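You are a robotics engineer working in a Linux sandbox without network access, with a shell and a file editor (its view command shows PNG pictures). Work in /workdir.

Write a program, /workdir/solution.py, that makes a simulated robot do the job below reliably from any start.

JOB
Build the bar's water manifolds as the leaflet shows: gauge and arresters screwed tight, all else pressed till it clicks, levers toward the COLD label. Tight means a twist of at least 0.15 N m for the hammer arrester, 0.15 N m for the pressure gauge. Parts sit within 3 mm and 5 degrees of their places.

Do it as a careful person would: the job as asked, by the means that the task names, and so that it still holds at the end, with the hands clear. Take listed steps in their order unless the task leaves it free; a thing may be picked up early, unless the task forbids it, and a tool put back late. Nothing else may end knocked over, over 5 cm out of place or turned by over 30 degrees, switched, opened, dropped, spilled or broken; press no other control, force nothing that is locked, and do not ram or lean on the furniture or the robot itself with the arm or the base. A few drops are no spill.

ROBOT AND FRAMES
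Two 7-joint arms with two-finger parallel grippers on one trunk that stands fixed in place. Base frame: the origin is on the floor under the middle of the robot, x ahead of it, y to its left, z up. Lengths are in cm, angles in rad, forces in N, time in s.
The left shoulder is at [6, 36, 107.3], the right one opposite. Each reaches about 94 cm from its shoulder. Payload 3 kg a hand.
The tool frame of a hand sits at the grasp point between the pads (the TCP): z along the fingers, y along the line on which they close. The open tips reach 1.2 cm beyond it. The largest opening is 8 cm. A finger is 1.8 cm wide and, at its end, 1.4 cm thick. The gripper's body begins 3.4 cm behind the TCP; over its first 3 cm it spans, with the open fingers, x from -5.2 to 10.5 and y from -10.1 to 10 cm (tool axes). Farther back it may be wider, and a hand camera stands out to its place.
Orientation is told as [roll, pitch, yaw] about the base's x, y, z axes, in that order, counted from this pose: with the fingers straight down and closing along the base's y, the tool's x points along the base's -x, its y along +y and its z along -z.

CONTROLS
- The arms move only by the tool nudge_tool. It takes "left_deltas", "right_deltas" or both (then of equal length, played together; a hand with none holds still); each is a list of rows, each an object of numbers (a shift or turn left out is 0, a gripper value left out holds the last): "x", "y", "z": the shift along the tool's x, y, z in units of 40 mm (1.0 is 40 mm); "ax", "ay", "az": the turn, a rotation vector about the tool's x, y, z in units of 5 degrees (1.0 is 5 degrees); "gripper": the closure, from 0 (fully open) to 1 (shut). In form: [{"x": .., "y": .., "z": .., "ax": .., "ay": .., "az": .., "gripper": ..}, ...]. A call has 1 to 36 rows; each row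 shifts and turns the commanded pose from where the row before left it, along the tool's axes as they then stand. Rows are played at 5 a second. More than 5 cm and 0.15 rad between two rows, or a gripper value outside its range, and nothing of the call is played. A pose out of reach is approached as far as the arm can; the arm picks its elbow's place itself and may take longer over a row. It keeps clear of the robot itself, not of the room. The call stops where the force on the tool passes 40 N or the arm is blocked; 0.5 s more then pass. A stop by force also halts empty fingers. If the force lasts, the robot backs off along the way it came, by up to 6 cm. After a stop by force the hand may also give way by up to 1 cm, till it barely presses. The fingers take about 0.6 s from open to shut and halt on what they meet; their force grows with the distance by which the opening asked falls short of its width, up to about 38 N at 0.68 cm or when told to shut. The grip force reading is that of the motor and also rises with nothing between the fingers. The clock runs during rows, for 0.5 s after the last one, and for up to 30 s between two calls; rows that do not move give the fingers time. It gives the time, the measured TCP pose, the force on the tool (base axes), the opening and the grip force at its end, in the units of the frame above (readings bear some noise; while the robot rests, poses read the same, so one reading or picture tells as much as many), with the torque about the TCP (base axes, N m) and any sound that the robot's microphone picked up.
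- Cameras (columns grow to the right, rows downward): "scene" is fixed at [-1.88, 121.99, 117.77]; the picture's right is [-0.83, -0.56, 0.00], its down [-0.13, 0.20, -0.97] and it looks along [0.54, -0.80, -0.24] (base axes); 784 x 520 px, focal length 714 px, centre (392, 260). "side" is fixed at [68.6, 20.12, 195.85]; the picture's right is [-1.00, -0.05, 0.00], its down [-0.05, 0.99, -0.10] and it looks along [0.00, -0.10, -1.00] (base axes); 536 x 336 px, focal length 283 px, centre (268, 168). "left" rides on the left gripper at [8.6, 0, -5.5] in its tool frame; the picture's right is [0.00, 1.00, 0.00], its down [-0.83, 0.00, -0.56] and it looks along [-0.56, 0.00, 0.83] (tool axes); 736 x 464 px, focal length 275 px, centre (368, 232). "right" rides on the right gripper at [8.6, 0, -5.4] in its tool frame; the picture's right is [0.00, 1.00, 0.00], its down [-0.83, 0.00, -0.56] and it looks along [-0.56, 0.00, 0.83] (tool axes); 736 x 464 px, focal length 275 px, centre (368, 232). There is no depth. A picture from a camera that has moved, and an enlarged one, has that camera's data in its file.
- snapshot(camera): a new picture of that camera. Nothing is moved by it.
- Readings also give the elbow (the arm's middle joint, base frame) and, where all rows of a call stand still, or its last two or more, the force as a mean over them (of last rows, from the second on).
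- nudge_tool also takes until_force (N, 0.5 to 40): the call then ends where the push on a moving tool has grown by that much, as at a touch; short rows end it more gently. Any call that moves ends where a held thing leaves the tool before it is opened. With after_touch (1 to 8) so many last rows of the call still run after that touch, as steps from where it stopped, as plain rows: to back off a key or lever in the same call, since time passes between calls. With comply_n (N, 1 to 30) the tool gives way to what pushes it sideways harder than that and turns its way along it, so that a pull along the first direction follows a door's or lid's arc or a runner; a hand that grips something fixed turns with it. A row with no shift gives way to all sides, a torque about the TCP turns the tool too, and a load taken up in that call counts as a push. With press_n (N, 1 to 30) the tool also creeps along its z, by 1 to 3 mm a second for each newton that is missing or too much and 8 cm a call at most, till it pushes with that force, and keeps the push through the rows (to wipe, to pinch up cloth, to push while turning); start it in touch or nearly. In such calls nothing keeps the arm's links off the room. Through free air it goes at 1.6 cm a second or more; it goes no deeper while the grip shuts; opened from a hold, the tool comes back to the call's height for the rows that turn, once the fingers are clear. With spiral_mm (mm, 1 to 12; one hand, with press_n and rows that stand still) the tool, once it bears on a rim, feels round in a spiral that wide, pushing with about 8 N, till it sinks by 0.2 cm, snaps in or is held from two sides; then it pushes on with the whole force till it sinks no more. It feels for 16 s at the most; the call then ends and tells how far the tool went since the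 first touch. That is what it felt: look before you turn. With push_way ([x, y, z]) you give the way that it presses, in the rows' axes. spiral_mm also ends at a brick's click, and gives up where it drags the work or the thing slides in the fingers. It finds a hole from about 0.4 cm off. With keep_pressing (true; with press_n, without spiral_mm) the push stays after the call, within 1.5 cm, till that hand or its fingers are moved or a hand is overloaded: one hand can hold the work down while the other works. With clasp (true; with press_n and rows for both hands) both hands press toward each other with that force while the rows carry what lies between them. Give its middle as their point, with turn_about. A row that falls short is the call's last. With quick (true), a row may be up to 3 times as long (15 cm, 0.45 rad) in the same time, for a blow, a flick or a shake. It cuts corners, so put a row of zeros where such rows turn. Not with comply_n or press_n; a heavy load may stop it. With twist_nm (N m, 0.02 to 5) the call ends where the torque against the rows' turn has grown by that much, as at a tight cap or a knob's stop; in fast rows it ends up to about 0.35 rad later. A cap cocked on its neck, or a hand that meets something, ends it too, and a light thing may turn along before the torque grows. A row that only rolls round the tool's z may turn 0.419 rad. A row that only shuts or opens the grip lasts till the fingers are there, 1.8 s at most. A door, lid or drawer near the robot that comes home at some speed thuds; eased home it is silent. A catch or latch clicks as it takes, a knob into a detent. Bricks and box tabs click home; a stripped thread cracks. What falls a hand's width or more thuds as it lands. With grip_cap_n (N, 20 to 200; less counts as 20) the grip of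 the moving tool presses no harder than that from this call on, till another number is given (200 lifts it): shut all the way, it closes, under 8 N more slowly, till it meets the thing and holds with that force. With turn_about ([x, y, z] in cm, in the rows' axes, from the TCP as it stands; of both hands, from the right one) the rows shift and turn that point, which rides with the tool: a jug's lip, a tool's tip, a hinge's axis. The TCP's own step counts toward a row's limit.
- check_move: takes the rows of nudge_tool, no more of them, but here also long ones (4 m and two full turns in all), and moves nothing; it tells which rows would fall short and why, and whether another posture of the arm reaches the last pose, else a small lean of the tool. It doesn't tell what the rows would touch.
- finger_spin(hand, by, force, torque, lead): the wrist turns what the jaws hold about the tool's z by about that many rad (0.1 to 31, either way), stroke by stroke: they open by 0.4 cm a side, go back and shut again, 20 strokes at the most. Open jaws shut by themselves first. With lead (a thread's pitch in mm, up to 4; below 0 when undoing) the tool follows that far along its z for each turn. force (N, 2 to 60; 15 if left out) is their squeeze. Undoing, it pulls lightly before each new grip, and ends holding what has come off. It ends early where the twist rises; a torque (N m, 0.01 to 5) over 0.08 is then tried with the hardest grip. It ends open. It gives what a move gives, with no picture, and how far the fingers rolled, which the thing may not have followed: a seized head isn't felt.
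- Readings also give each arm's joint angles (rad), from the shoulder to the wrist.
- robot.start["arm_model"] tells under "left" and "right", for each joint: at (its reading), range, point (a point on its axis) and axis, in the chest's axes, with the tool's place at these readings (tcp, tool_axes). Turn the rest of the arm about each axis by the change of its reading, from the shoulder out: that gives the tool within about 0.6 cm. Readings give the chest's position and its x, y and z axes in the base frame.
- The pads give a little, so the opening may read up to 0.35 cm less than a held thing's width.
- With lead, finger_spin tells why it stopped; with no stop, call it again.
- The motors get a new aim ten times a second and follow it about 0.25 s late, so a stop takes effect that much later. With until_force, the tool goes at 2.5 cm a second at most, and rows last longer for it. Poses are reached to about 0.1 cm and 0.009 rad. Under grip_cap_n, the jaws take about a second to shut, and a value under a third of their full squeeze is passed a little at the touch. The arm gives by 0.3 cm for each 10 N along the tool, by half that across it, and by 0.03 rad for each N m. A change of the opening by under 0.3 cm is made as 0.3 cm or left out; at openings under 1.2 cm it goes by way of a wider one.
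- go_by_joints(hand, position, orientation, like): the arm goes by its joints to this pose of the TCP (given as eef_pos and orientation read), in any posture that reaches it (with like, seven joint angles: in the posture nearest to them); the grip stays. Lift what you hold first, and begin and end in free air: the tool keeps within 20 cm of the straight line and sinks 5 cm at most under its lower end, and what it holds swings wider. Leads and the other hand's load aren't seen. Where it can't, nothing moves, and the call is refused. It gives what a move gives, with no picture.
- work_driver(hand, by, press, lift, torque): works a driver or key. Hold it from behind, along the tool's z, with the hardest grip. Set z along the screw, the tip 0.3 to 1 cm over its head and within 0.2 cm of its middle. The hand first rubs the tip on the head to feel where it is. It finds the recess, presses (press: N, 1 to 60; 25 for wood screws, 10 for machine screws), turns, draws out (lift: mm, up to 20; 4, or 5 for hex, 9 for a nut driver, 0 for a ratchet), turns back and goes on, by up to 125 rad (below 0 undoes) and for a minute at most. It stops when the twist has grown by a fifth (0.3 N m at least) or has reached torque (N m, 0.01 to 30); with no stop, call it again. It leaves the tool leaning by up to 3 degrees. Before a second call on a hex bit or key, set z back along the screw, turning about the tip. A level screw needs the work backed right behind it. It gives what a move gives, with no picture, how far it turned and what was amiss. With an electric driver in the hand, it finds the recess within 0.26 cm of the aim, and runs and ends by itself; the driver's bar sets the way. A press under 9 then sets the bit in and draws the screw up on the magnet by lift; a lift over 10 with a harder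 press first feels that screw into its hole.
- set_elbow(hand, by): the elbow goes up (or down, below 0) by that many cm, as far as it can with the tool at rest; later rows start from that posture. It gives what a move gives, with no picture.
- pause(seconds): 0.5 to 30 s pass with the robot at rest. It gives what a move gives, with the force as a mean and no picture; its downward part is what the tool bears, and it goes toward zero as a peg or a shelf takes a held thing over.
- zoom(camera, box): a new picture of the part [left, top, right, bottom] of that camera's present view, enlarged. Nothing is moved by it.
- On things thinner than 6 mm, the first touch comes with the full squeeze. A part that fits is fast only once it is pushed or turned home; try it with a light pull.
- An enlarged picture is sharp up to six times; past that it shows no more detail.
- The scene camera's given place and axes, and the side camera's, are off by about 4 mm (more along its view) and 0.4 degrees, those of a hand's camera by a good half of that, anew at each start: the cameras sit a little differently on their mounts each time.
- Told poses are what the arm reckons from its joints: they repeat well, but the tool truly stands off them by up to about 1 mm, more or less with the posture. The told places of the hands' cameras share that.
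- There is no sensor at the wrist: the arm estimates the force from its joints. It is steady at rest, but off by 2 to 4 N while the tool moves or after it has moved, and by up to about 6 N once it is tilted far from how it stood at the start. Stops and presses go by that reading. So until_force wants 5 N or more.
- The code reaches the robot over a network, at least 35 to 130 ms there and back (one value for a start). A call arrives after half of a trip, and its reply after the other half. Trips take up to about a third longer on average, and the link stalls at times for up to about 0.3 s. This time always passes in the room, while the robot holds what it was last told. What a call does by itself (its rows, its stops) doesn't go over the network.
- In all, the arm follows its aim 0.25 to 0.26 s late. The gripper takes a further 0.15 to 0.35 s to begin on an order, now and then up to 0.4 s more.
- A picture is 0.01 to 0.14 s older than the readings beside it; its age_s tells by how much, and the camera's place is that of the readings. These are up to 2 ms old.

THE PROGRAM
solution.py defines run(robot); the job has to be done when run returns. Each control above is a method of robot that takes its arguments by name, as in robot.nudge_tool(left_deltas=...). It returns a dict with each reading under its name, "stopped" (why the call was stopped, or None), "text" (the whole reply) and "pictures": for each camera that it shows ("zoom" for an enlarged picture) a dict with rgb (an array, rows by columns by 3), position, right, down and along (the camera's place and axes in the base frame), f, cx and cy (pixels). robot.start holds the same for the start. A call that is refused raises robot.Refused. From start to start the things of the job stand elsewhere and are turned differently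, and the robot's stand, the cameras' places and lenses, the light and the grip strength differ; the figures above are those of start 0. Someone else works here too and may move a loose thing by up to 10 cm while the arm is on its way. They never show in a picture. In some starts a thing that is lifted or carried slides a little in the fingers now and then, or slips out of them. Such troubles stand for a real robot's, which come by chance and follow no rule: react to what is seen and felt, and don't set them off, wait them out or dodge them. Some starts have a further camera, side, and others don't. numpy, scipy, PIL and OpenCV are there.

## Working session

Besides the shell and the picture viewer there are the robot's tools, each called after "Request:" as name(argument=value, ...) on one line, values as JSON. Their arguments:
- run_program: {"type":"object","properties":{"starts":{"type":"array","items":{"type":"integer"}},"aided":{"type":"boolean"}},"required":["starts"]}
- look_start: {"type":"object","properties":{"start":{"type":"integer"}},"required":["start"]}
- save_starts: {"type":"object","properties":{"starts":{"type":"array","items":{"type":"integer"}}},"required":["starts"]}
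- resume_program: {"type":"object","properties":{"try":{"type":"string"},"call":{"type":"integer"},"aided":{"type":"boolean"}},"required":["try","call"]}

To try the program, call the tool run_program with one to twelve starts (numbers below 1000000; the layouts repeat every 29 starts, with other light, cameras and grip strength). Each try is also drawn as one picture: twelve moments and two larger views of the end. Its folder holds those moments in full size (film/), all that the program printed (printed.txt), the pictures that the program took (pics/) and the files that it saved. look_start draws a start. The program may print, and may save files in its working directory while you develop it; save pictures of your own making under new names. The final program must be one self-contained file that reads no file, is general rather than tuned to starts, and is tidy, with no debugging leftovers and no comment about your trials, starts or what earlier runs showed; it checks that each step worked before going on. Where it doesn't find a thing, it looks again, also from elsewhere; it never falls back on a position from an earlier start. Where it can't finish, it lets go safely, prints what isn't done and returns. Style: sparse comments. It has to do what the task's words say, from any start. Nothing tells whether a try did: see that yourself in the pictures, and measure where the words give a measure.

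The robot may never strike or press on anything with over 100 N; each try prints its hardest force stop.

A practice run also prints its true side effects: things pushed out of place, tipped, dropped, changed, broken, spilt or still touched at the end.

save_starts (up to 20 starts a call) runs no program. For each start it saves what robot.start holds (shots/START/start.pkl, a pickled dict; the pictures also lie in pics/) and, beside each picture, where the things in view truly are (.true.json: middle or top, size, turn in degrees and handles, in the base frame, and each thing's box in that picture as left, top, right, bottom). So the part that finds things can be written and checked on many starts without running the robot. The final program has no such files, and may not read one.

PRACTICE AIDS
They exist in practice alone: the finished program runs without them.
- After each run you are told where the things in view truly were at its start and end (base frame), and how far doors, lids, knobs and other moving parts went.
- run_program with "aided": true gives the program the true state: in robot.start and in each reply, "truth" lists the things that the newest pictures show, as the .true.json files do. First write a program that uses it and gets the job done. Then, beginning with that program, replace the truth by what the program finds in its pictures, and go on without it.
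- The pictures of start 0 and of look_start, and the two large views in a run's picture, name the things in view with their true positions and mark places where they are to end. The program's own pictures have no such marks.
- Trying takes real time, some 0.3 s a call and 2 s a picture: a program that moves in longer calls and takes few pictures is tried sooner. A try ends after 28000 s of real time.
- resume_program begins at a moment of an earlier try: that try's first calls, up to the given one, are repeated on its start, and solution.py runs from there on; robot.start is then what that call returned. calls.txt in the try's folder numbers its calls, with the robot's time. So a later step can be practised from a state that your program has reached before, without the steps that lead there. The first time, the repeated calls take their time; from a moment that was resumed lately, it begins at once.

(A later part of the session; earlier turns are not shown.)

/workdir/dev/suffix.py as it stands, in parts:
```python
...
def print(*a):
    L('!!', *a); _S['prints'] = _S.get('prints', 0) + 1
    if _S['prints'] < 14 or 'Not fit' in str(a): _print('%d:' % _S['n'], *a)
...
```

View /tmp/a.png

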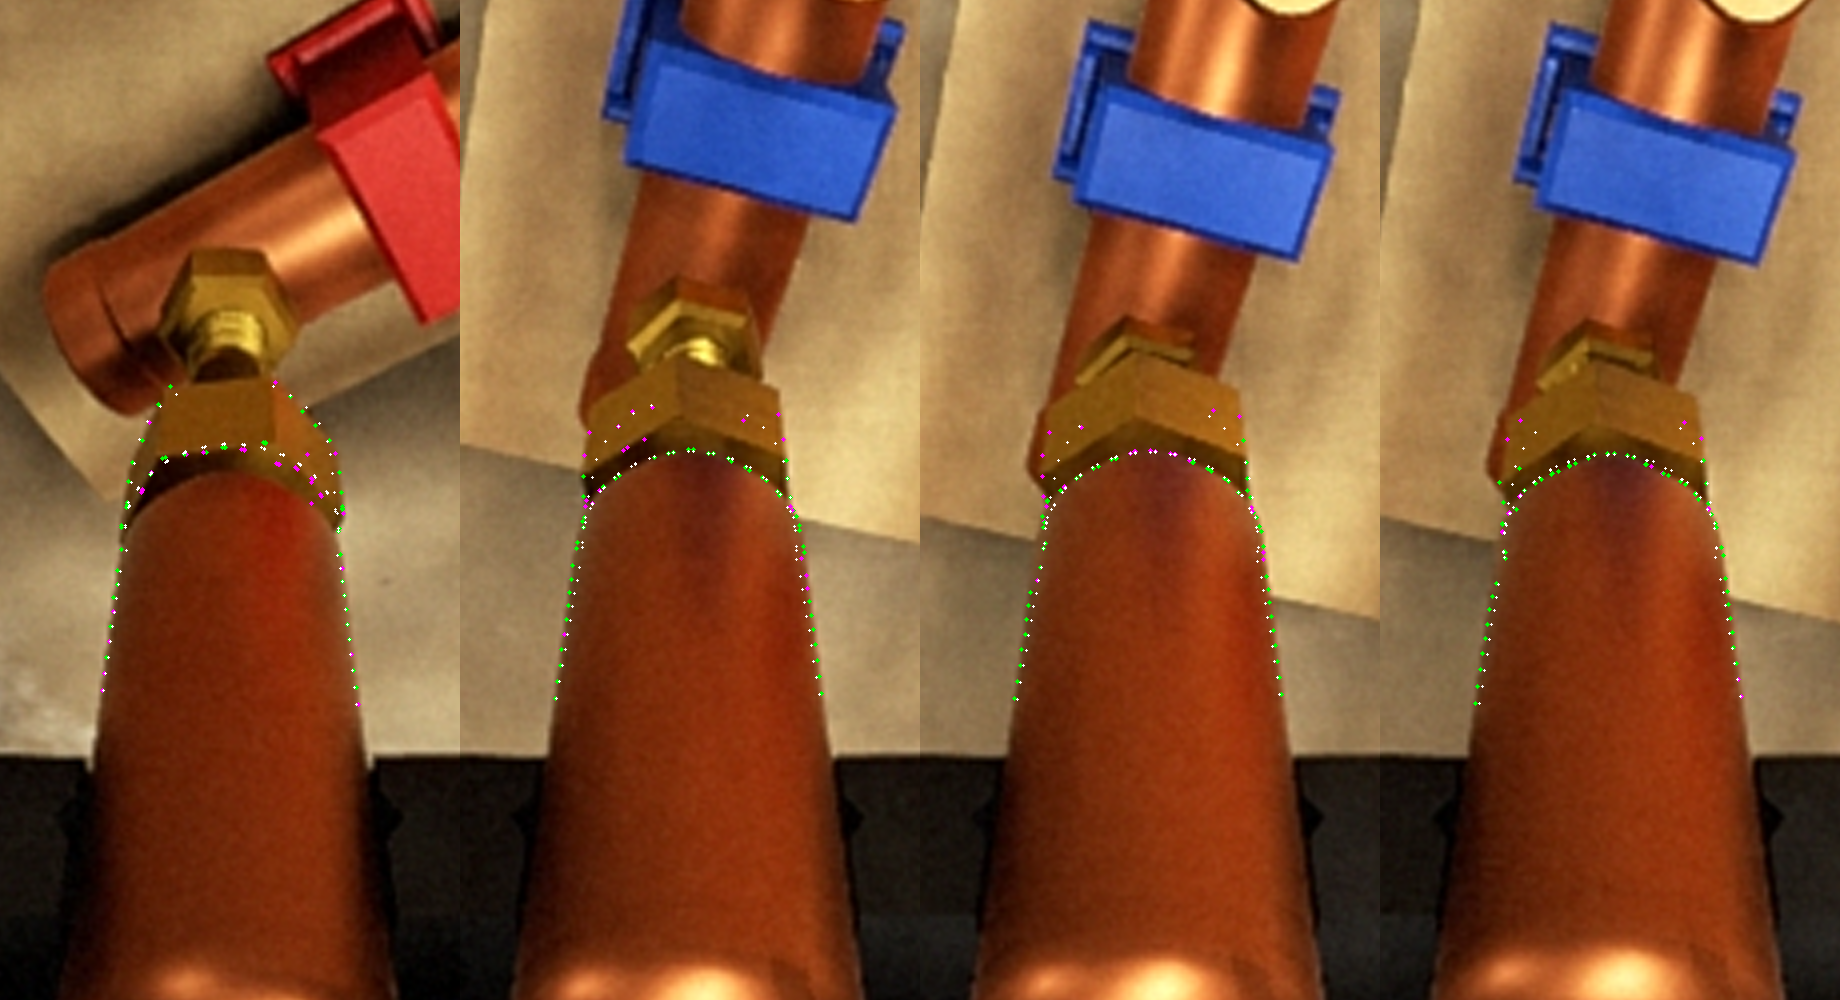

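```bash
cd /workdir; python - <<'EOF'
import re,glob,numpy as np
for f in sorted(glob.glob('runs/0[12]*_start*/log.txt')):
    last=''
    for l in open(f):
        if 'MOVE' in l: last=' '.join(l.split()[3:6])
        if 'in hand' in l:
            b=re.findall(r'\[([^\]]*)\]',l)
            try: d=np.array(b[0].split(),float); a=np.array(b[1].split(),float)
            except: continue
            if np.linalg.norm(d)>0.35 or np.linalg.norm(a)>4: print(f.split('/')[1],last,re.sub(r' +',' ',l.strip())[:170])
EOF
```

```text
021_start1 left cold manifold 39 95.8 in hand [1.07] [-0.02 0.04 0.01] [ 0.22 -0.24 -0.06]
021_start10 left cold manifold 39 101.4 in hand [1.13] [ 0.03 0.02 -0.01] [ 0.17 -0.62 0.31]
021_start15 right cold manifold 40 106.0 in hand [1.22] [ 0.1 0.05 -0.09] [-0.03 -0.7 -0.12]
021_start2 left hot valve 39 101.1 in hand [1.19] [ 0.06 -0.1 -0.18] [ 1.31 3.4 -0.12]
021_start2 left hot valve 41 102.3 in hand [1.23] [-0. -0.01 0. ] [ 0.35 0.09 -0.82]
021_start2 right cold manifold 54 128.2 in hand [1.09] [0.04 0.03 0.09] [-0.05 -0.49 -0.18]
021_start2 left hot manifold 68 164.0 in hand [1.11] [ 0.01 -0.1 -0.09] [0.38 0.07 0.38]
021_start2 right hot manifold 81 194.9 in hand [1.11] [-0.01 0.04 0.06] [-0.12 -0.34 0.17]
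022_start1 left cold manifold 39 97.3 in hand [1.06] [0.03 0.02 0.02] [ 0.17 -0.06 -0.27] TRUE [-0.04 -0.07 -0.02] tilt 0/0
022_start1 left hot manifold 52 121.9 in hand [1.1] [-0.05 0.04 0.02] [ 0.04 -0.13 -0.17] TRUE [-0.02 -0.07 -0.07] tilt 0/0
022_start1 left hot manifold 64 146.4 in hand [1.09] [ 0.11 0.03 -0.02] [ 0.06 -0.37 0.13] TRUE [ 0.05 0. -0.02] tilt 0/0
022_start1 left hot valve 77 170.7 in hand [1.06] [ 0.02 0.04 -0.03] [-0.29 -0.54 -0.79] TRUE [-0.04 -0.09 0.07] tilt 1/1
022_start1 left gauge [ 100 221.2 in hand [1.04] [0.01 0.04 0.01] [ 0.38 -0.38 0.13] TRUE none
022_start1 right arrester [ 116 362.1 in hand [1.05] [ 0.1 0.02 -0.07] [-0.26 -1.48 0.78] TRUE [ 8.68 9.15 -5.7 ] tilt 90/2
022_start1 right arrester [ 129 386.5 in hand [1.17] [-0.08 0.03 -0.06] [ 0.14 -1.13 -0.24] TRUE [ 12.04 -13.37 -12.21] tilt 90/1
022_start1 left hot valve 170 707.8 in hand [1.08] [0.02 0.03 0.01] [-0.29 0.3 -1.34] TRUE [ 0. -0.06 -0.02] tilt 0/0
022_start1 left hot valve 184 733.5 in hand [1.09] [-0.04 0.03 0.08] [-0.31 -0.7 0.46] TRUE [ 0.04 -0.03 0.08] tilt 1/1
022_start1 left hot valve 197 759.6 in hand [1.2] [ 0.13 0.03 -0.01] [0.02 0.27 1.82] TRUE [ 0.03 -0.03 0.08] tilt 1/0
022_start1 left cold valve 211 786.9 in hand [1.18] [-0.01 0.05 0.09] [-0.31 0.06 -0.84] TRUE [ 0.03 -0.05 0.05] tilt 0/1
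022_start1 left cold valve 224 813.1 in hand [1.05] [-0.1 0.02 0.1 ] [ 0.02 0.37 -0.23] TRUE [-0.15 -0.07 0.11] tilt 1/1
022_start1 left cold valve 237 836.8 in hand [1.05] [0.05 0.05 0.07] [-0.04 0.11 -0.01] TRUE [-0.02 -0.12 -0.01] tilt 90/90
022_start1 left cold valve 249 856.7 in hand [1.23] [0.02 0.02 0.01] [-0.49 -1.11 -0.11] TRUE [-0.03 0.01 -0.01] tilt 1/1
022_start1 left cold valve 262 881.5 in hand [1.14] [ 0.03 0.04 -0. ] [-0.44 0.01 0.42] TRUE [ 0.06 -0.05 0.06] tilt 1/0
022_start1 left cold valve 275 909.2 in hand [1.13] [0.05 0.02 0.07] [ 0.33 -1.07 -0.4 ] TRUE [-0.01 0.01 0.02] tilt 1/1
022_start1 left cold valve 288 935.2 in hand [1.17] [0.04 0.03 0.08] [-0.14 0.19 1.38] TRUE [-0.02 -0.08 0.06] tilt 0/0
022_start1 left hot valve 317 988.4 in hand [1.12] [0.05 0.03 0.01] [0.13 0.37 1.17] TRUE [ 0.03 -0.11 0.06] tilt 1/1
022_start1 right hot stub 331 1019.1 in hand [1.23] [-0.12 0.03 -0.02] [ 0.1 -1.17 -0.05] TRUE [-0.22 0.03 0.06] tilt 0/1
022_start1 right hot stub 337 1041.5 in hand [1.25] [-0.02 0.02 -0.16] [-0.36 3.37 -0.05] TRUE [-0.19 0.12 0.05] tilt 5/3
022_start1 right hot stub 339 1042.7 in hand [1.28] [ 0.01 0. -0.01] [ 0.07 0.73 -0.02] TRUE [-0.25 0.12 0.02] tilt 2/1
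022_start1 right hot stub 345 1065.1 in hand [1.24] [ 0.01 0.02 -0.15] [-0.23 0.54 -0.02] TRUE [-0.22 0.05 0.1 ] tilt 2/0
022_start1 right hot stub 351 1090.3 in hand [1.26] [ 0.06 -0.01 -0.19] [-0.53 1.35 0.13] TRUE [-0.1 -0.01 0.01] tilt 2/1
022_start1 left hot stub 364 1116.9 in hand [1.21] [-0.04 0.02 0.14] [-0.33 -1.42 0.01] TRUE [ 0.13 -0.03 -0.02] tilt 0/1
022_start1 right cold stub 379 1162.4 in hand [1.29] [-0.05 0.03 0.07] [-0.06 -0.4 0. ] TRUE [-0.13 -0.1 0.1 ] tilt 0/0
022_start1 right cold stub 395 1191.1 in hand [1.31] [-0.1 0.03 0.02] [-0.15 -0.61 0.51] TRUE [-0.03 -0.08 0.07] tilt 0/1
022_start1 left cold stub 410 1221.6 in hand [1.39] [-0.01 0.03 0.07] [-0.3 -1.07 0.03] TRUE [ 0.08 -0.05 0.08] tilt 1/1
022_start1 right hot stub 428 1260.9 in hand [1.09] [-0.02 0.03 0.08] [-0.14 -1.12 0.07] TRUE [-0.19 -0.08 0.07] tilt 0/1
022_start1 right hot stub 445 1288.6 in hand [1.22] [-0.1 0.05 0.06] [-0.7 -0.46 -0.16] TRUE [ 0.02 -0.02 0.11] tilt 1/1
022_start1 left hot stub 462 1327.3 in hand [1.35] [-0.07 0.04 0.07] [-0.32 -4.34 -0.12] TRUE [ 0.4 -0.15 0.09] tilt 1/5
022_start1 left hot stub 464 1328.5 in hand [1.24] [-0.04 0. 0.03] [-0.18 0.02 0.04] TRUE [ 0.4 -0.15 0.13] tilt 4/1
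022_start1 left hot stub 479 1362.0 in hand [1.06] [ 0.06 -0.01 0.07] [ 0.47 -2.25 0.05] TRUE [ 0.29 -0.12 0.78] tilt 1/2
022_start1 left hot stub 495 1398.1 in hand [1.26] [-0.05 0.04 0.05] [-0.25 -1.34 0.02] TRUE [-0.25 -0.07 0.13] tilt 0/1
022_start1 left hot stub 501 1420.5 in hand [1.32] [ 0.01 0.01 -0.14] [-0.47 1.8 -0.07] TRUE [-0.24 -0.02 0.07] tilt 4/2
022_start1 left hot stub 518 1454.8 in hand [1.24] [ 0.06 0.01 -0.04] [0.3 0.01 0.08] TRUE [-0.06 -0.01 0.04] tilt 1/0
022_start10 left cold manifold 39 106.2 in hand [1.19] [-0.05 0.02 -0.06] [-0.05 -0.51 -0.03] TRUE [-0.02 -0.04 -0.05] tilt 0/1
022_start10 left hot manifold 52 129.9 in hand [1.04] [-0.05 0.02 0.08] [0.37 0.12 0.04] TRUE [-0.02 -0.08 0.04] tilt 90/90
022_start10 left hot manifold 64 156.9 in hand [1.27] [-0.06 0.01 0.02] [ 0.03 -0.15 -0.14] TRUE [-0.02 0.01 0.01] tilt 0/0
022_start10 left hot manifold 76 180.3 in hand [1.0] [ 0.05 0.02 -0.06] [-0.02 -0.75 0.01] TRUE [-0.03 -0.07 -0.01] tilt 0/1
022_start10 left cold valve 89 204.1 in hand [1.13] [ 0. 0.03 -0.03] [-0.41 -0.84 0.96] TRUE [-0.05 -0.05 0.01] tilt 1/1
022_start10 right gauge [ 111 248.4 in hand [1.12] [ 0.02 0.01 -0.04] [ 0.14 0.01 -0.1 ] TRUE none
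022_start10 right arrester [ 125 387.7 in hand [1.18] [-0.01 -0.04 0.18] [ 0.07 -1.13 0.33] TRUE [0.11 0.04 0.05] tilt 1/1
022_start10 left cold valve 195 740.3 in hand [1.38] [ 0. 0.03 -0.02] [-0.12 0.06 -0.08] TRUE [ 0.01 -0.06 -0.13] tilt 0/0
022_start10 left cold valve 208 766.2 in hand [1.02] [-0.07 0.03 -0. ] [-0.1 -0.07 0.43] TRUE [-0.03 -0.06 0.08] tilt 0/0
022_start10 left hot valve 222 796.7 in hand [1.33] [ 0.07 0.03 -0.13] [-0.07 2.83 0.09] TRUE [ 0.03 0. -0.09] tilt 1/3
022_start10 left hot valve 224 797.9 in hand [1.36] [-0.01 0. 0.01] [0.07 0.18 0.16] TRUE [ 0.03 0.02 -0.08] tilt 3/0
022_start10 left hot valve 237 826.0 in hand [1.03] [ 0.04 0.03 -0.04] [-0.13 -0.52 0.47] TRUE [-0.06 -0.03 0.03] tilt 1/1
022_start10 left cold valve 263 870.2 in hand [1.05] [-0.02 0.04 -0.02] [ 0.01 -0.36 0.49] TRUE [-0.02 -0.09 -0.03] tilt 90/89
022_start10 left hot valve 276 898.5 in hand [1.37] [ 0.02 0.03 -0.01] [-0.12 0.1 -0.06] TRUE [ 0.03 -0.06 -0.08] tilt 1/1
022_start10 left hot valve 289 924.8 in hand [1.22] [-0.01 0.03 -0.05] [-0.24 -0.38 -0.68] TRUE [-0.1 -0.07 -0.04] tilt 1/1
022_start10 left cold valve 316 983.9 in hand [1.17] [-0.02 0.04 0.01] [-0.12 0.23 0.88] TRUE [-0.05 0. 0.05] tilt 0/0
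022_start10 left hot valve 329 1012.0 in hand [1.04] [ 0.06 0.03 -0.02] [ 0. -0.73 -0.74] TRUE [0.01 0. 0.02] tilt 90/89
022_start10 left hot valve 341 1034.9 in hand [1.08] [-0. 0.03 0.08] [ 0.31 0.08 -1.2 ] TRUE [-0.06 -0.05 -0. ] tilt 1/1
022_start10 left hot valve 355 1068.3 in hand [1.14] [ 0.04 0.03 -0.06] [-0.22 -0.13 1.47] TRUE [-0. -0.01 0.04] tilt 1/1
022_start10 left cold valve 369 1097.1 in hand [1.42] [-0.04 0.02 0.03] [-0.33 0.33 -0.05] TRUE [-0.02 -0.07 0.05] tilt 90/90
022_start10 left cold valve 381 1118.5 in hand [1.42] [ 0.1 0.03 -0.03] [-0.11 0.62 -0.03] TRUE [ 0.01 -0.11 -0.14] tilt 180/1
022_start10 left cold valve 393 1142.0 in hand [1.21] [-0.05 0.03 -0.09] [-0.05 -0.61 1.08] TRUE [-0.04 0.03 0.03] tilt 180/0
022_start10 left cold valve 426 1213.2 in hand [1.04] [-0.02 0.02 -0.07] [-0.08 0.03 -0.07] TRUE [ 0.05 -0.03 0.04] tilt 89/90
022_start10 left cold valve 438 1238.2 in hand [1.09] [0.04 0.03 0.01] [-0.08 1.92 -0.08] TRUE [ 0.1 -0.04 -0.05] tilt 0/2
022_start10 left cold valve 450 1261.1 in hand [1.15] [-0.02 0.02 0.03] [-0.13 -0.17 -0.27] TRUE [-0.04 -0.08 0.05] tilt 0/0
022_start10 right hot stub 465 1292.1 in hand [1.26] [ 0.03 0.02 -0.06] [-0.05 0.3 0.05] TRUE [ 0.07 0.09 -0.05] tilt 0/0
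022_start10 right hot stub 480 1322.0 in hand [1.18] [ 0.06 0. -0. ] [ 0.44 0.53 -0.02] TRUE [-0. 0.08 -0.06] tilt 1/1
022_start10 right hot stub 496 1354.2 in hand [1.18] [ 0.13 0.01 -0.02] [-0.47 0.45 -0.11] TRUE [ 0.01 0.06 -0.06] tilt 1/1
022_start10 right cold stub 509 1379.8 in hand [1.35] [ 0.01 -0.01 0.01] [ 0.79 -0.54 0.02] TRUE [-0.17 0.07 -0.01] tilt 1/1
022_start10 right cold stub 524 1409.5 in hand [1.35] [ 0.01 0.01 -0.03] [ 0.03 0.44 -0.04] TRUE [ 0.02 0.11 -0.1 ] tilt 0/1
022_start10 right cold stub 537 1436.7 in hand [1.34] [ 0.03 -0. -0. ] [ 1. -0.12 0.05] TRUE [-0.11 -0.02 0.02] tilt 1/1
022_start15 right cold manifold 40 101.9 in hand [1.25] [ 0.04 0.04 -0.06] [-0.02 -0.24 -0.09] TRUE [-0.01 0. -0.06] tilt 0/0
022_start15 left hot manifold 55 131.7 in hand [1.11] [ 0.05 0.05 -0. ] [ 0.13 0.16 -0.26] TRUE [ 0.04 -0.06 0.04] tilt 90/90
022_start15 left hot manifold 67 154.1 in hand [1.13] [0.01 0.06 0.01] [0.09 0.12 0.04] TRUE [-0.05 -0.03 -0.01] tilt 0/0
022_start15 left hot manifold 79 174.6 in hand [1.29] [-0.03 0.06 -0.03] [ 0.09 -0.28 0.14] TRUE [ 0.03 0. -0.04] tilt 0/1
022_start15 right gauge [ 102 221.5 in hand [1.07] [-0.01 0.06 -0.02] [-0.02 0.16 -0.11] TRUE none
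022_start15 left arrester [ 117 368.8 in hand [1.11] [ 0.01 0.03 -0.05] [ 0.15 -1.17 -1.45] TRUE [ 0.07 -0.07 0. ] tilt 1/2
022_start15 left arrester [74.06 131 394.2 in hand [1.13] [-0.04 0.06 -0.03] [ 0.01 -0.61 0.15] TRUE [ 0.04 0.01 -0. ] tilt 1/1
022_start15 left arrester [ 145 520.4 in hand [1.12] [ 0.05 0.01 -0.01] [-0.13 -1.38 -0.11] TRUE [ 4.4 17.85 3.44] tilt 0/1
022_start15 left cold valve 177 702.7 in hand [1.17] [-0.08 0.01 0.06] [ 0.02 -0.14 0.65] TRUE [ 0.02 -0.06 -0.04] tilt 0/1
022_start15 left cold valve 190 729.0 in hand [1.16] [-0.02 0.04 0.01] [-0.12 0.25 0.51] TRUE [ 0.01 -0.08 -0.03] tilt 0/0
022_start15 left hot valve 203 755.2 in hand [1.16] [-0.05 0.04 0.07] [-0.03 0.99 -0.28] TRUE [-0.02 -0.06 0.05] tilt 1/1
022_start15 left hot valve 216 780.8 in hand [1.11] [0.03 0.04 0.06] [-0.16 -0.27 1.37] TRUE [ 0.03 -0.09 0.04] tilt 0/0
022_start15 left hot valve 229 806.3 in hand [1.17] [-0.01 0.02 0.03] [0.12 0.2 0.37] TRUE [ 0.05 -0.09 0.08] tilt 0/1
022_start15 left hot valve 242 832.0 in hand [1.28] [ 0.05 0.04 -0. ] [-0.2 0.39 1.06] TRUE [ 0.05 -0.06 0.01] tilt 0/0
022_start15 left cold valve 255 857.2 in hand [1.17] [-0.06 0.03 0.01] [ 0.16 0.54 -0. ] TRUE [ 0.07 0.01 -0.03] tilt 1/1
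022_start15 left cold valve 268 883.2 in hand [1.28] [ 0.04 0.05 -0.03] [ 0.03 -0.18 1.25] TRUE [ 0.05 -0.02 0.01] tilt 0/0
022_start15 left cold valve 281 907.0 in hand [1.26] [0.02 0.06 0.05] [0.12 0.21 0.13] TRUE [ 0.01 -0.05 0.02] tilt 90/90
022_start15 left cold valve 294 936.0 in hand [1.23] [0. 0.03 0.05] [-0.15 0.43 0.34] TRUE [ 0.03 -0.08 -0. ] tilt 0/1
022_start15 left cold valve 307 960.7 in hand [1.29] [-0. 0.04 -0.03] [-0.12 0. 1.42] TRUE [ 0.07 -0.11 0.03] tilt 0/0
022_start15 left hot valve 321 986.5 in hand [1.12] [ 0. 0.05 -0.05] [-0.04 -0.01 0.43] TRUE [ 0.07 -0.07 0.05] tilt 90/90
022_start15 left hot valve 333 1014.2 in hand [1.31] [-0.05 0.04 -0.03] [-0.1 3.3 0.38] TRUE [ 0.15 0.07 -0.11] tilt 1/3
022_start15 left hot valve 335 1015.3 in hand [1.22] [ 0.04 0.03 -0.04] [-0.03 0.25 0.01] TRUE [ 0.14 0.05 -0.07] tilt 3/1
022_start15 left hot valve 347 1035.0 in hand [1.29] [ 0.02 0.03 -0. ] [ 0.31 -0.32 1.23] TRUE [ 0.06 -0.07 0.01] tilt 1/1
022_start15 right cold stub 368 1069.4 in hand [1.34] [ 0.12 0.03 -0.04] [ 0.45 0.56 -0.11] TRUE [-0.04 0.12 -0.07] tilt 1/1
022_start15 right hot stub 381 1095.2 in hand [1.27] [0.01 0.04 0.02] [-0.22 -0.62 -0.05] TRUE [-0.03 0.01 -0.05] tilt 0/1
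022_start15 right cold stub 394 1118.7 in hand [1.31] [ 0.1 0.05 -0.07] [-0.55 0.77 -0.12] TRUE [-0.05 0.06 -0.06] tilt 0/1
022_start15 right hot stub 407 1142.7 in hand [1.22] [ 0.14 0.04 -0.05] [ 0.35 1.11 -0.07] TRUE [-0.11 0.08 -0.08] tilt 1/1
022_start15 right cold stub 421 1173.5 in hand [1.29] [ 0.08 0.08 -0.08] [ 0.09 -1.66 -0.23] TRUE [-0.01 0. -0.06] tilt 0/2
022_start15 right hot stub 435 1217.4 in hand [1.27] [0.09 0.04 0.01] [ 0.5 -1.31 -0.45] TRUE [-0.18 0.07 -0.02] tilt 1/1
022_start2 left hot valve 39 101.3 in hand [1.36] [ 0.01 -0.09 -0.04] [0.4 4.37 0.87] TRUE [-0.02 0.18 -0.11] tilt 1/4
022_start2 left hot valve 41 102.5 in hand [1.43] [ 0.02 -0.02 -0.02] [ 0.07 0.46 -0.17] TRUE [-0.06 0.17 -0.09] tilt 4/1
022_start2 right cold manifold 54 128.8 in hand [1.07] [ 0.16 0.03 -0.04] [-0.2 0.07 -0.09] TRUE [0.14 0.03 0.02] tilt 0/0
022_start2 left hot manifold 68 164.5 in hand [1.12] [-0.01 -0.08 -0.11] [0.07 0.56 0.38] TRUE [ 0.12 -0.11 0.01] tilt 0/0
022_start2 right hot manifold 81 196.4 in hand [1.07] [-0.02 0.04 0.03] [-0.07 -0.14 0.04] TRUE [0.08 0.13 0.07] tilt 0/0
022_start2 right gauge [ 95 225.1 in hand [1.14] [0.01 0.04 0.08] [ 0.28 -0.18 0.04] TRUE none
022_start2 right arrester [ 109 367.0 in hand [1.0] [0.04 0.05 0.04] [-0.05 1. -0.51] TRUE [0.14 0.07 0.06] tilt 0/1
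022_start2 left arrester [ 139 428.9 in hand [1.14] [-0.04 -0.08 0.02] [-0.01 -0.19 -1.85] TRUE [-0.13 0.01 0.14] tilt 1/2
022_start2 right arrester [51.95 152 455.2 in hand [1.02] [-0.18 0.03 0.05] [ 0.39 2.18 -0.26] TRUE [0.09 0.03 0.12] tilt 0/2
022_start2 right hot stub 166 588.5 in hand [1.1] [-0.06 0.04 0. ] [-0.25 -0.43 0.11] TRUE [0.1 0. 0.04] tilt 1/0
022_start2 right cold stub 184 624.8 in hand [1.25] [0.05 0.03 0.02] [ 0.57 -0.88 0.15] TRUE [ 0.16 -0.03 0.03] tilt 1/1
022_start2 right arrester [ 196 646.6 in hand [1.13] [0.01 0.02 0.09] [-0.03 -2.2 0.34] TRUE [ 20.68 -19.98 6.54] tilt 0/88
022_start2 right arrester [52.14 208 668.5 in hand [1.01] [-0.02 0.04 0.06] [-0.17 1.96 0.27] TRUE [ 20.58 -19.84 3.35] tilt 0/2
022_start2 left hot valve 240 845.5 in hand [1.15] [ 0.02 -0.08 -0.09] [ 0.39 0.23 -0.48] TRUE [ 0.04 -0. 0.02] tilt 0/0
022_start2 left hot valve 254 873.7 in hand [1.35] [-0.09 -0.09 -0.02] [ 0.31 -0.45 0.14] TRUE [ 0.09 0.16 -0.18] tilt 1/1
022_start2 left hot valve 266 894.9 in hand [1.25] [ 0.06 -0.06 -0.08] [-0.1 0.07 -1.08] TRUE [-0.03 -0. -0.05] tilt 1/0
022_start2 left cold valve 279 923.0 in hand [1.08] [-0.06 -0.06 0.08] [0.69 0.28 0.28] TRUE [-0.09 -0.03 0.07] tilt 0/1
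022_start2 left cold valve 292 949.3 in hand [1.01] [-0.02 -0.09 -0. ] [ 0.29 -0.17 -2.14] TRUE [-0.03 0.05 0.07] tilt 1/0
022_start2 left cold valve 308 977.4 in hand [1.26] [ 0.11 -0.05 -0.11] [-0.01 0.79 -0.37] TRUE [ 0.29 0.21 -0.15] tilt 9/1
022_start2 left cold valve 320 998.1 in hand [1.16] [ 0.06 -0.07 -0.1 ] [ 0.38 0.09 -0.64] TRUE [-0.01 0.03 -0.02] tilt 0/0
022_start2 left cold valve 336 1024.8 in hand [1.07] [ 0.08 0. -0.09] [ 0.03 0.51 -0.09] TRUE [ 0.05 0.29 -0.08] tilt 9/0
022_start2 left cold valve 350 1055.9 in hand [1.19] [ 0.07 -0.09 -0.05] [ 0.02 -0.19 -0.22] TRUE [-0.08 0.05 -0.02] tilt 0/0
022_start2 left hot valve 364 1080.3 in hand [1.02] [ 0.13 -0.07 -0.01] [ 0.13 -0.32 -0. ] TRUE [ 0.01 -0.02 -0.15] tilt 91/90
022_start2 right hot valve 390 1133.0 in hand [1.29] [ 0.13 0.03 -0.05] [-0.16 -0.46 1.14] TRUE [0.09 0.01 0.05] tilt 0/1
022_start2 right cold stub 403 1161.0 in hand [1.26] [-0.06 0.02 -0.27] [-0.12 0.06 -0.01] TRUE [ 0.18 0.05 -0.3 ] tilt 0/0
022_start2 right cold stub 416 1188.4 in hand [1.3] [-0. 0.03 -0. ] [-0.22 -0.86 0.03] TRUE [ 0.06 -0.06 0.06] tilt 0/1
022_start2 right hot stub 429 1216.2 in hand [1.3] [0.06 0.04 0.05] [ 0.24 0.52 -0.04] TRUE [0.07 0.04 0.05] tilt 1/1
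022_start2 right hot stub 442 1242.0 in hand [1.26] [0.11 0.02 0.06] [ 0.06 0.11 -0.12] TRUE [ 0.1 -0.01 0.04] tilt 1/0
022_start2 right hot stub 457 1272.1 in hand [1.15] [0.03 0.03 0.05] [ 0.71 -0.62 0.08] TRUE [ 0.07 -0.03 0.08] tilt 1/1
022_start2 right cold stub 470 1296.8 in hand [1.33] [0.01 0.04 0.04] [ 0.36 0.02 -0.05] TRUE [ 0.11 0.02 -0. ] tilt 1/0
023_start4 right cold manifold 40 105.7 in hand [1.06] [0.07 0.05 0.03] [-0.26 0.1 -0.14] TRUE [0.11 0.02 0.01] tilt 0/0
023_start4 left hot manifold 56 138.7 in hand [1.24] [ 0. -0.01 0.01] [ 0.48 -0.11 0.21] TRUE [ 0.01 -0.04 -0.05] tilt 90/91
023_start4 left hot manifold 80 183.0 in hand [1.08] [-0.02 0.01 -0.02] [ 0.14 -0.01 0.2 ] TRUE [ 0.04 0.14 -0.11] tilt 0/1
023_start4 right gauge [ 97 230.8 in hand [1.13] [0.08 0.08 0.02] [ 0.16 -0.01 -0.06] TRUE none
023_start4 left arrester [57.52 123 282.6 in hand [1.19] [0.11 0.06 0.01] [-0.36 0.01 1.4 ] TRUE [ 0.06 -0.08 -0.03] tilt 90/90
023_start4 right gauge [ 145 326.4 in hand [1.01] [-0.01 0.08 -0. ] [-0.03 -0.07 0.02] TRUE none
023_start4 left arrester [64.01 160 475.5 in hand [1.11] [ 0. -0.04 -0.01] [-0.31 0.01 1.86] TRUE [-0.02 0.01 0.04] tilt 0/1
023_start4 left arrester [63.95 172 495.9 in hand [1.16] [-0.01 0. 0. ] [ 0.29 -0.01 0.05] TRUE [ 0.03 0.08 -0.04] tilt 0/0
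023_start4 right arrester [ 188 642.4 in hand [1.08] [0.13 0.04 0.01] [-0.17 0.01 0.49] TRUE [ 0.82 13.9 3.46] tilt 0/0
023_start4 right arrester [ 200 664.1 in hand [1.02] [0.04 0.07 0.01] [ 0.22 -0.01 -0.07] TRUE [-8.12 -0.7 -2.92] tilt 0/1
023_start4 left hot valve 215 805.6 in hand [1.27] [-0.09 -0. -0.01] [ 0.04 -0. -0.02] TRUE [ 0. 0.03 -0.04] tilt 0/0
023_start4 left hot valve 227 824.8 in hand [1.03] [-0.08 -0.01 0. ] [-0.09 0.01 0.04] TRUE [ 0.09 0.02 -0.04] tilt 1/1
023_start4 left cold valve 254 875.5 in hand [1.03] [-0.01 -0. -0.01] [-0.08 -0.27 0.22] TRUE [ 0.06 -0.01 0.02] tilt 90/90
023_start4 left cold valve 266 896.2 in hand [1.08] [ 0.02 -0.01 -0.01] [0.26 0.26 0.1 ] TRUE [ 0.05 -0.01 0.08] tilt 0/0
023_start4 left cold valve 279 923.1 in hand [1.03] [ 0.02 -0. 0. ] [ 0.03 0.02 -1.44] TRUE [ 0.11 -0.02 0.01] tilt 1/1
023_start4 left cold valve 293 948.2 in hand [1.1] [ 0.09 -0.01 0.02] [-0.18 -0.51 1.02] TRUE [-0.02 -0.08 0.07] tilt 1/1
023_start4 left cold valve 306 972.5 in hand [1.24] [0.07 0. 0.01] [ 0.02 -0.06 -0.49] TRUE [ 0.14 0.09 -0.04] tilt 0/0
023_start4 left hot valve 320 997.9 in hand [1.22] [ 0.04 -0. 0.01] [-0.04 0.07 -0.25] TRUE [0.09 0. 0.02] tilt 90/90
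023_start4 left hot valve 332 1019.1 in hand [1.18] [ 0.01 0. -0. ] [-0.04 0.13 0.52] TRUE [-0.02 0.03 0.01] tilt 0/0
023_start4 left hot valve 345 1045.3 in hand [1.23] [-0. 0. -0.] [0.23 0.27 1. ] TRUE [ 0.1 -0.02 0.02] tilt 0/0
023_start4 left hot valve 359 1072.3 in hand [1.11] [ 0.06 -0.01 0.01] [ 0.07 -0.25 0.56] TRUE [0.03 0.01 0.1 ] tilt 0/0
023_start4 left hot valve 372 1096.7 in hand [1.22] [ 0.01 0. -0. ] [0.16 0.08 0.35] TRUE [ 0.06 -0. -0.01] tilt 1/1
023_start4 left cold valve 388 1127.4 in hand [1.22] [0.12 0.02 0.01] [-0.28 -1.68 -0.59] TRUE [-0.06 0.04 -0.12] tilt 93/92
023_start4 left cold valve 416 1175.2 in hand [1.34] [-0. -0. 0.01] [-0.02 0.03 -0. ] TRUE [0.16 0.06 0.02] tilt 4/0
023_start4 left cold valve 428 1196.7 in hand [1.27] [-0.05 -0. -0.02] [-0.31 0.37 0.88] TRUE [ 0.01 -0.01 0.07] tilt 0/0
023_start4 right hot stub 443 1227.8 in hand [1.24] [0.15 0.09 0.02] [-0.33 -0.44 0.47] TRUE [ 0.12 0.01 -0.04] tilt 0/1
023_start4 right cold stub 457 1256.1 in hand [1.33] [-0.05 0.07 0. ] [-0.02 -0.39 0.45] TRUE [ 0.11 -0.06 0.01] tilt 0/1
023_start4 right hot stub 472 1284.8 in hand [1.17] [0. 0.06 0.02] [-0.03 -0.49 0.18] TRUE [ 0.15 -0.06 -0.04] tilt 0/1
023_start4 right cold stub 487 1311.9 in hand [1.36] [-0.02 0.07 0.01] [-0.24 -0.4 -0.16] TRUE [ 0.11 -0.08 -0.01] tilt 0/1
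023_start4 right cold stub 502 1339.8 in hand [1.32] [-0.02 0.07 -0. ] [-0.29 -0.27 -0.26] TRUE [0.11 0.02 0.11] tilt 0/1
023_start4 right hot stub 516 1370.3 in hand [1.33] [0.03 0.03 0.01] [-0.05 -0.42 0.14] TRUE [ 0.26 -0.04 0.1 ] tilt 1/0
023_start5 left cold manifold 37 99.3 in hand [1.12] [-0. 0.04 -0.04] [-0.12 -0.26 0.08] TRUE [ 0.18 -0.06 -0. ] tilt 1/0
023_start5 left hot manifold 64 153.3 in hand [1.06] [-0.04 0.01 -0.03] [-0.46 0. -0.34] TRUE [ 0.05 0.04 -0.01] tilt 0/0
023_start5 left cold valve 79 182.2 in hand [1.06] [0.05 0.01 0.03] [ 0.23 -0.88 0.6 ] TRUE [ 0.09 -0.08 -0.06] tilt 2/1
023_start5 right gauge [ 101 228.8 in hand [1.04] [-0.04 0.03 -0.04] [ 0.57 -0.16 -0.13] TRUE none
023_start5 right arrester [ 127 393.9 in hand [1.1] [-0.05 0.04 -0.03] [-0.19 0.02 0.04] TRUE [-0.13 0.03 -0. ] tilt 1/1
023_start5 right arrester [ 141 532.3 in hand [1.03] [ 0.09 0.03 -0. ] [ 0.09 -0. 1.06] TRUE [-5.02 27.6 3.35] tilt 0/1
023_start5 right arrester [ 153 555.4 in hand [1.02] [-0.05 0.04 -0.02] [-0.29 0.01 0.12] TRUE [ 7.86 0.37 -2.82] tilt 0/1
023_start5 left cold valve 169 739.3 in hand [1.11] [0.05 0.03 0.01] [-0.06 -0.13 -0.37] TRUE [ 0.05 0. -0.03] tilt 0/0
023_start5 left cold valve 184 776.5 in hand [1.02] [-0.03 0. 0.01] [ 0.01 -0.48 1.24] TRUE [-0.03 -0.05 -0.03] tilt 1/1
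023_start5 left cold valve 197 803.0 in hand [1.17] [0.03 0.03 0.01] [ 0.1 -0.03 0.88] TRUE [ 0.14 -0.03 -0.01] tilt 0/0
023_start5 left cold valve 232 871.0 in hand [1.11] [0.01 0.05 0.02] [-0.39 -0.65 -1.51] TRUE [ 0.02 -0.02 -0.02] tilt 179/1
023_start5 left cold valve 244 892.3 in hand [1.19] [-0.05 0.03 -0.01] [-0.23 -0.2 0.98] TRUE [ 0.03 -0.02 -0.01] tilt 180/1
023_start5 left cold valve 246 895.9 in hand [1.32] [ 0.01 0.01 -0. ] [ 0.15 -0.02 -0. ] TRUE [0.07 0.01 0.01] tilt 180/0
023_start5 left cold valve 254 913.4 in hand [1.34] [ 0. 0. -0.] [ 0.03 0.09 -0.15] TRUE [ 0.03 -0.04 0.09] tilt 180/180
023_start5 left cold valve 268 939.5 in hand [1.41] [-0. 0.01 0. ] [-0.05 -0.01 0.28] TRUE [0.52 0.65 0.22] tilt 18/0
023_start5 left hot valve 303 1010.7 in hand [1.33] [-0.01 0.01 -0. ] [-0.03 -0.01 -0.43] TRUE [ 0.07 0.68 -0. ] tilt 16/1
023_start5 left hot valve 318 1044.3 in hand [1.02] [-0.07 0.03 -0. ] [-0.14 0.12 -0.1 ] TRUE [ 1.08 -0.65 0.06] tilt 0/0
023_start5 left hot valve 334 1078.4 in hand [1.09] [-0.1 0.01 -0. ] [-0.12 -0.12 0.24] TRUE [ 0.11 -0.02 -0.08] tilt 1/0
023_start5 left hot valve 347 1105.4 in hand [1.27] [-0.01 0.03 -0.01] [0.01 0.23 1.17] TRUE [ 0.02 -0.05 0.06] tilt 0/0
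023_start5 left hot valve 362 1143.5 in hand [1.05] [0.03 0.02 0.02] [ 0.18 -0.47 0.23] TRUE [ 0.03 -0.04 0.01] tilt 1/0
023_start5 left hot valve 375 1171.1 in hand [1.26] [ 0.02 0.02 -0. ] [-0.14 0.08 0.94] TRUE [ 0.07 -0.04 0.03] tilt 0/0
023_start5 right cold valve 391 1208.4 in hand [1.35] [-0.08 0.03 -0.03] [-0.74 0.74 -0.57] TRUE [ 0.02 -0.1 0.01] tilt 90/89
023_start5 left cold valve 404 1242.3 in hand [1.08] [0.14 0.02 0.02] [-0.16 -0.46 -1.19] TRUE [-0.03 0.01 -0.04] tilt 2/1
023_start5 left cold valve 416 1263.3 in hand [1.35] [-0.07 0.04 -0.02] [-0.29 0.24 0.6 ] TRUE [-0.01 0.01 0.01] tilt 0/1
023_start5 right cold stub 432 1297.5 in hand [1.38] [-0.01 0.04 -0.02] [-0.16 0.38 -0.58] TRUE [-0.13 -0.18 -0.03] tilt 1/0
023_start5 right hot stub 446 1324.8 in hand [1.29] [ 0.03 0.05 -0.01] [-0.12 0.19 0.06] TRUE [ 0.02 -0.06 0.01] tilt 0/0
023_start5 right cold stub 460 1352.5 in hand [1.23] [-0.09 0.06 -0.01] [-0.33 0.4 -0.18] TRUE [0.06 0.05 0.04] tilt 0/1
023_start5 right hot stub 477 1383.7 in hand [1.31] [-0.06 0.02 -0.02] [ 0. 0.5 -0.01] TRUE [0.11 0.01 0.06] tilt 0/1
023_start5 right cold stub 510 1440.7 in hand [1.24] [-0.02 0.02 -0.01] [-0.35 0.31 0.17] TRUE [-0.13 -0.09 0.04] tilt 0/1
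023_start5 right hot stub 527 1473.7 in hand [1.05] [-0.04 0.04 -0. ] [-0.6 -0.01 0.02] TRUE [ 0.1 -0.05 0.05] tilt 0/0
023_start5 left hot stub 541 1507.3 in hand [1.22] [0.06 0.03 0.01] [-0.11 -0.07 0.1 ] TRUE [ 0. -0.02 -0.04] tilt 0/0
023_start6 right cold manifold 40 103.4 in hand [1.27] [-0.02 0.03 -0.02] [ 0.19 -0.17 -0.17] TRUE [ 0.08 -0.09 -0.04] tilt 0/0
023_start6 right cold manifold 48 118.7 in hand [1.14] [ 0.02 0.01 -0.02] [ 0.05 -0.11 0.11] TRUE [ 0.04 -0.07 0.04] tilt 1/0
023_start6 right cold manifold 60 146.8 in hand [1.28] [ 0. 0.03 -0.02] [ 0.02 -0.15 -0.1 ] TRUE [ 0.03 -0.09 0.02] tilt 0/0
023_start6 left hot manifold 77 183.3 in hand [1.24] [-0.01 -0.01 0. ] [ 0.02 -0.06 -0.01] TRUE [0.05 0.03 0.11] tilt 0/0
023_start6 right hot manifold 90 214.8 in hand [1.14] [ 0.02 0.04 -0.03] [ 0.21 -0.1 0.26] TRUE [ 0.07 0.08 -0.03] tilt 0/0
023_start6 right gauge [ 113 257.2 in hand [1.03] [ 0.03 0.03 -0.01] [ 0.14 0.17 -0.03] TRUE none
023_start6 right arrester [ 127 397.5 in hand [1.01] [0.03 0.01 0. ] [-0.02 0.01 0.01] TRUE [31.24 6.54 -5.75] tilt 90/0
023_start6 right arrester [ 139 416.8 in hand [1.13] [ 0. 0.02 -0.01] [0.38 0. 0.19] TRUE [ 25.69 -18.95 -11.82] tilt 90/0
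023_start6 right cold stub 153 552.0 in hand [1.27] [0.01 0.03 0.01] [ 0.53 -0.48 -0.03] TRUE [ 0.05 -0.01 -0.04] tilt 1/1
023_start6 right arrester [ 165 574.8 in hand [1.28] [ 0.04 0.02 -0.03] [-0.34 0.03 0.49] TRUE [ 0.01 -0.05 0.04] tilt 90/90
023_start6 right arrester [ 177 598.0 in hand [1.11] [ 0.07 0.03 -0.02] [-0.02 0. 0.69] TRUE [-0. 0.06 -0.15] tilt 1/1
023_start6 right arrester [52.07 189 619.9 in hand [1.02] [ 0.08 -0.04 0. ] [-0.19 0. 0.05] TRUE [-0.31 0.22 -0.04] tilt 0/0
023_start6 left cold valve 207 770.0 in hand [1.17] [-0.03 -0.04 0.01] [ 0.32 -0.23 1.19] TRUE [ 0.12 0.09 -0.03] tilt 1/1
023_start6 left cold valve 220 796.1 in hand [1.09] [ 0.06 -0.04 0.02] [ 0.23 -0.18 -1. ] TRUE [ 0.11 0.1 -0.07] tilt 0/0
023_start6 left cold valve 248 852.3 in hand [1.29] [ 0.06 -0.04 0.02] [ 0.1 -0.17 0.93] TRUE [0.18 0.08 0.04] tilt 0/1
023_start6 left hot valve 263 880.5 in hand [1.05] [ 0.1 -0.03 0.02] [ 0.66 -0.47 -0.99] TRUE [-0.04 0.17 -0.02] tilt 1/1
023_start6 left hot valve 276 907.3 in hand [1.18] [ 0.03 -0.01 0.01] [ 0.03 0.02 -0.19] TRUE [0.1 0.11 0.02] tilt 1/0
023_start6 left hot valve 292 940.2 in hand [1.13] [ 0.09 -0.02 0.03] [ 0.4 -0.52 -0.19] TRUE [ 0.05 0.12 -0.03] tilt 0/0
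023_start6 left hot valve 305 966.2 in hand [1.2] [ 0.08 -0.05 0.02] [ 0.23 -0.17 0.93] TRUE [ 0.17 0.01 -0.04] tilt 0/0
023_start6 left cold valve 320 1001.4 in hand [1.11] [ 0.04 -0.03 0.02] [ 0.95 -0.44 -0.25] TRUE [ 0.02 0.2 -0.04] tilt 0/0
023_start6 left cold valve 333 1027.8 in hand [1.29] [-0.03 -0.03 0.01] [0.06 0.1 1. ] TRUE [0.1 0.1 0.03] tilt 0/0
023_start6 left hot valve 361 1083.8 in hand [1.13] [ 0.05 -0.01 0.02] [ 0.22 -0.46 0.58] TRUE [ 0.05 0.14 -0.05] tilt 179/1
023_start6 right hot valve 374 1113.0 in hand [1.29] [ 0.02 0.03 -0.01] [ 0.2 0.16 -0.15] TRUE [-0.02 -0.07 0.04] tilt 180/0
023_start6 right hot valve 382 1129.7 in hand [1.31] [ 0.02 0.01 -0.01] [ 0.18 0.19 -0.06] TRUE [-0. -0.1 0.05] tilt 180/179
023_start7 right cold manifold 53 132.2 in hand [1.06] [ 0.13 -0.05 0.05] [-0.02 0.26 0.01] TRUE [ 0.06 0.06 -0.11] tilt 0/0
023_start7 right cold manifold 61 146.0 in hand [1.16] [-0.09 -0.02 -0.05] [ 0.02 -0.4 -0.05] TRUE [ 0.08 -0.01 0.01] tilt 0/0
023_start7 right cold manifold 73 172.9 in hand [1.06] [ 0.02 -0.06 -0.01] [ 0.05 -0.04 -0.06] TRUE [0.11 0.02 0.02] tilt 0/0
023_start7 left hot manifold 88 207.9 in hand [1.22] [-0.04 -0.03 0.02] [0.13 0.22 0.29] TRUE [ 0.02 -0.03 -0.05] tilt 0/0
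023_start7 right hot manifold 101 242.3 in hand [1.15] [ 0.06 -0.07 -0.03] [ 0.06 -0.09 0.18] TRUE [-0.02 0.06 0.03] tilt 0/0
023_start7 left cold valve 118 280.1 in hand [1.38] [ 0.05 -0.02 0.01] [ 0.1 -0.01 0.6 ] TRUE [0.06 0.02 0.05] tilt 90/90
023_start7 right arrester [ 140 321.0 in hand [1.15] [ 0.07 -0.04 0.01] [ 0.45 -0. 0.03] TRUE [-0.06 0.03 -0.01] tilt 1/0
023_start7 right hot stub 168 593.8 in hand [1.2] [ 0.03 -0.05 0. ] [-0.12 -0.35 0.04] TRUE [-0.04 0.02 0.03] tilt 1/1
023_start7 right cold stub 180 616.5 in hand [1.29] [ 0.11 -0.05 0.01] [-0.16 -0.28 -0.14] TRUE [ 0.03 0.03 -0.04] tilt 0/0
023_start7 right cold stub 192 639.6 in hand [1.4] [ 0.01 -0.06 -0.01] [ 0.21 -0.19 0.15] TRUE [-0.02 0.07 0.01] tilt 0/0
025_start20 right arrester [ 134 314.8 in hand 0.44x101 0.72x102 [-0.02 0.04 0.09] [ 0.15 -4.83 0.09] TRUE [ -8.51 -20.46 -11.5 ] tilt 90/5
025_start5 right arrester [ 114 360.3 in hand 0.57x37 0.82x39 [ 0.36 0.05 -0.3 ] [ 0.03 -0.72 1.07] TRUE [-0.12 -0.01 -0.25] tilt 1/1
025_start9 right arrester [ 242 734.7 in hand 0.60x104 0.62x103 0.75x108 [ 0.55 0.01 -0.07] [ 0.11 -8.02 0.2 ] TRUE [ 8.22 0.49 -2.82] tilt 0/8
```

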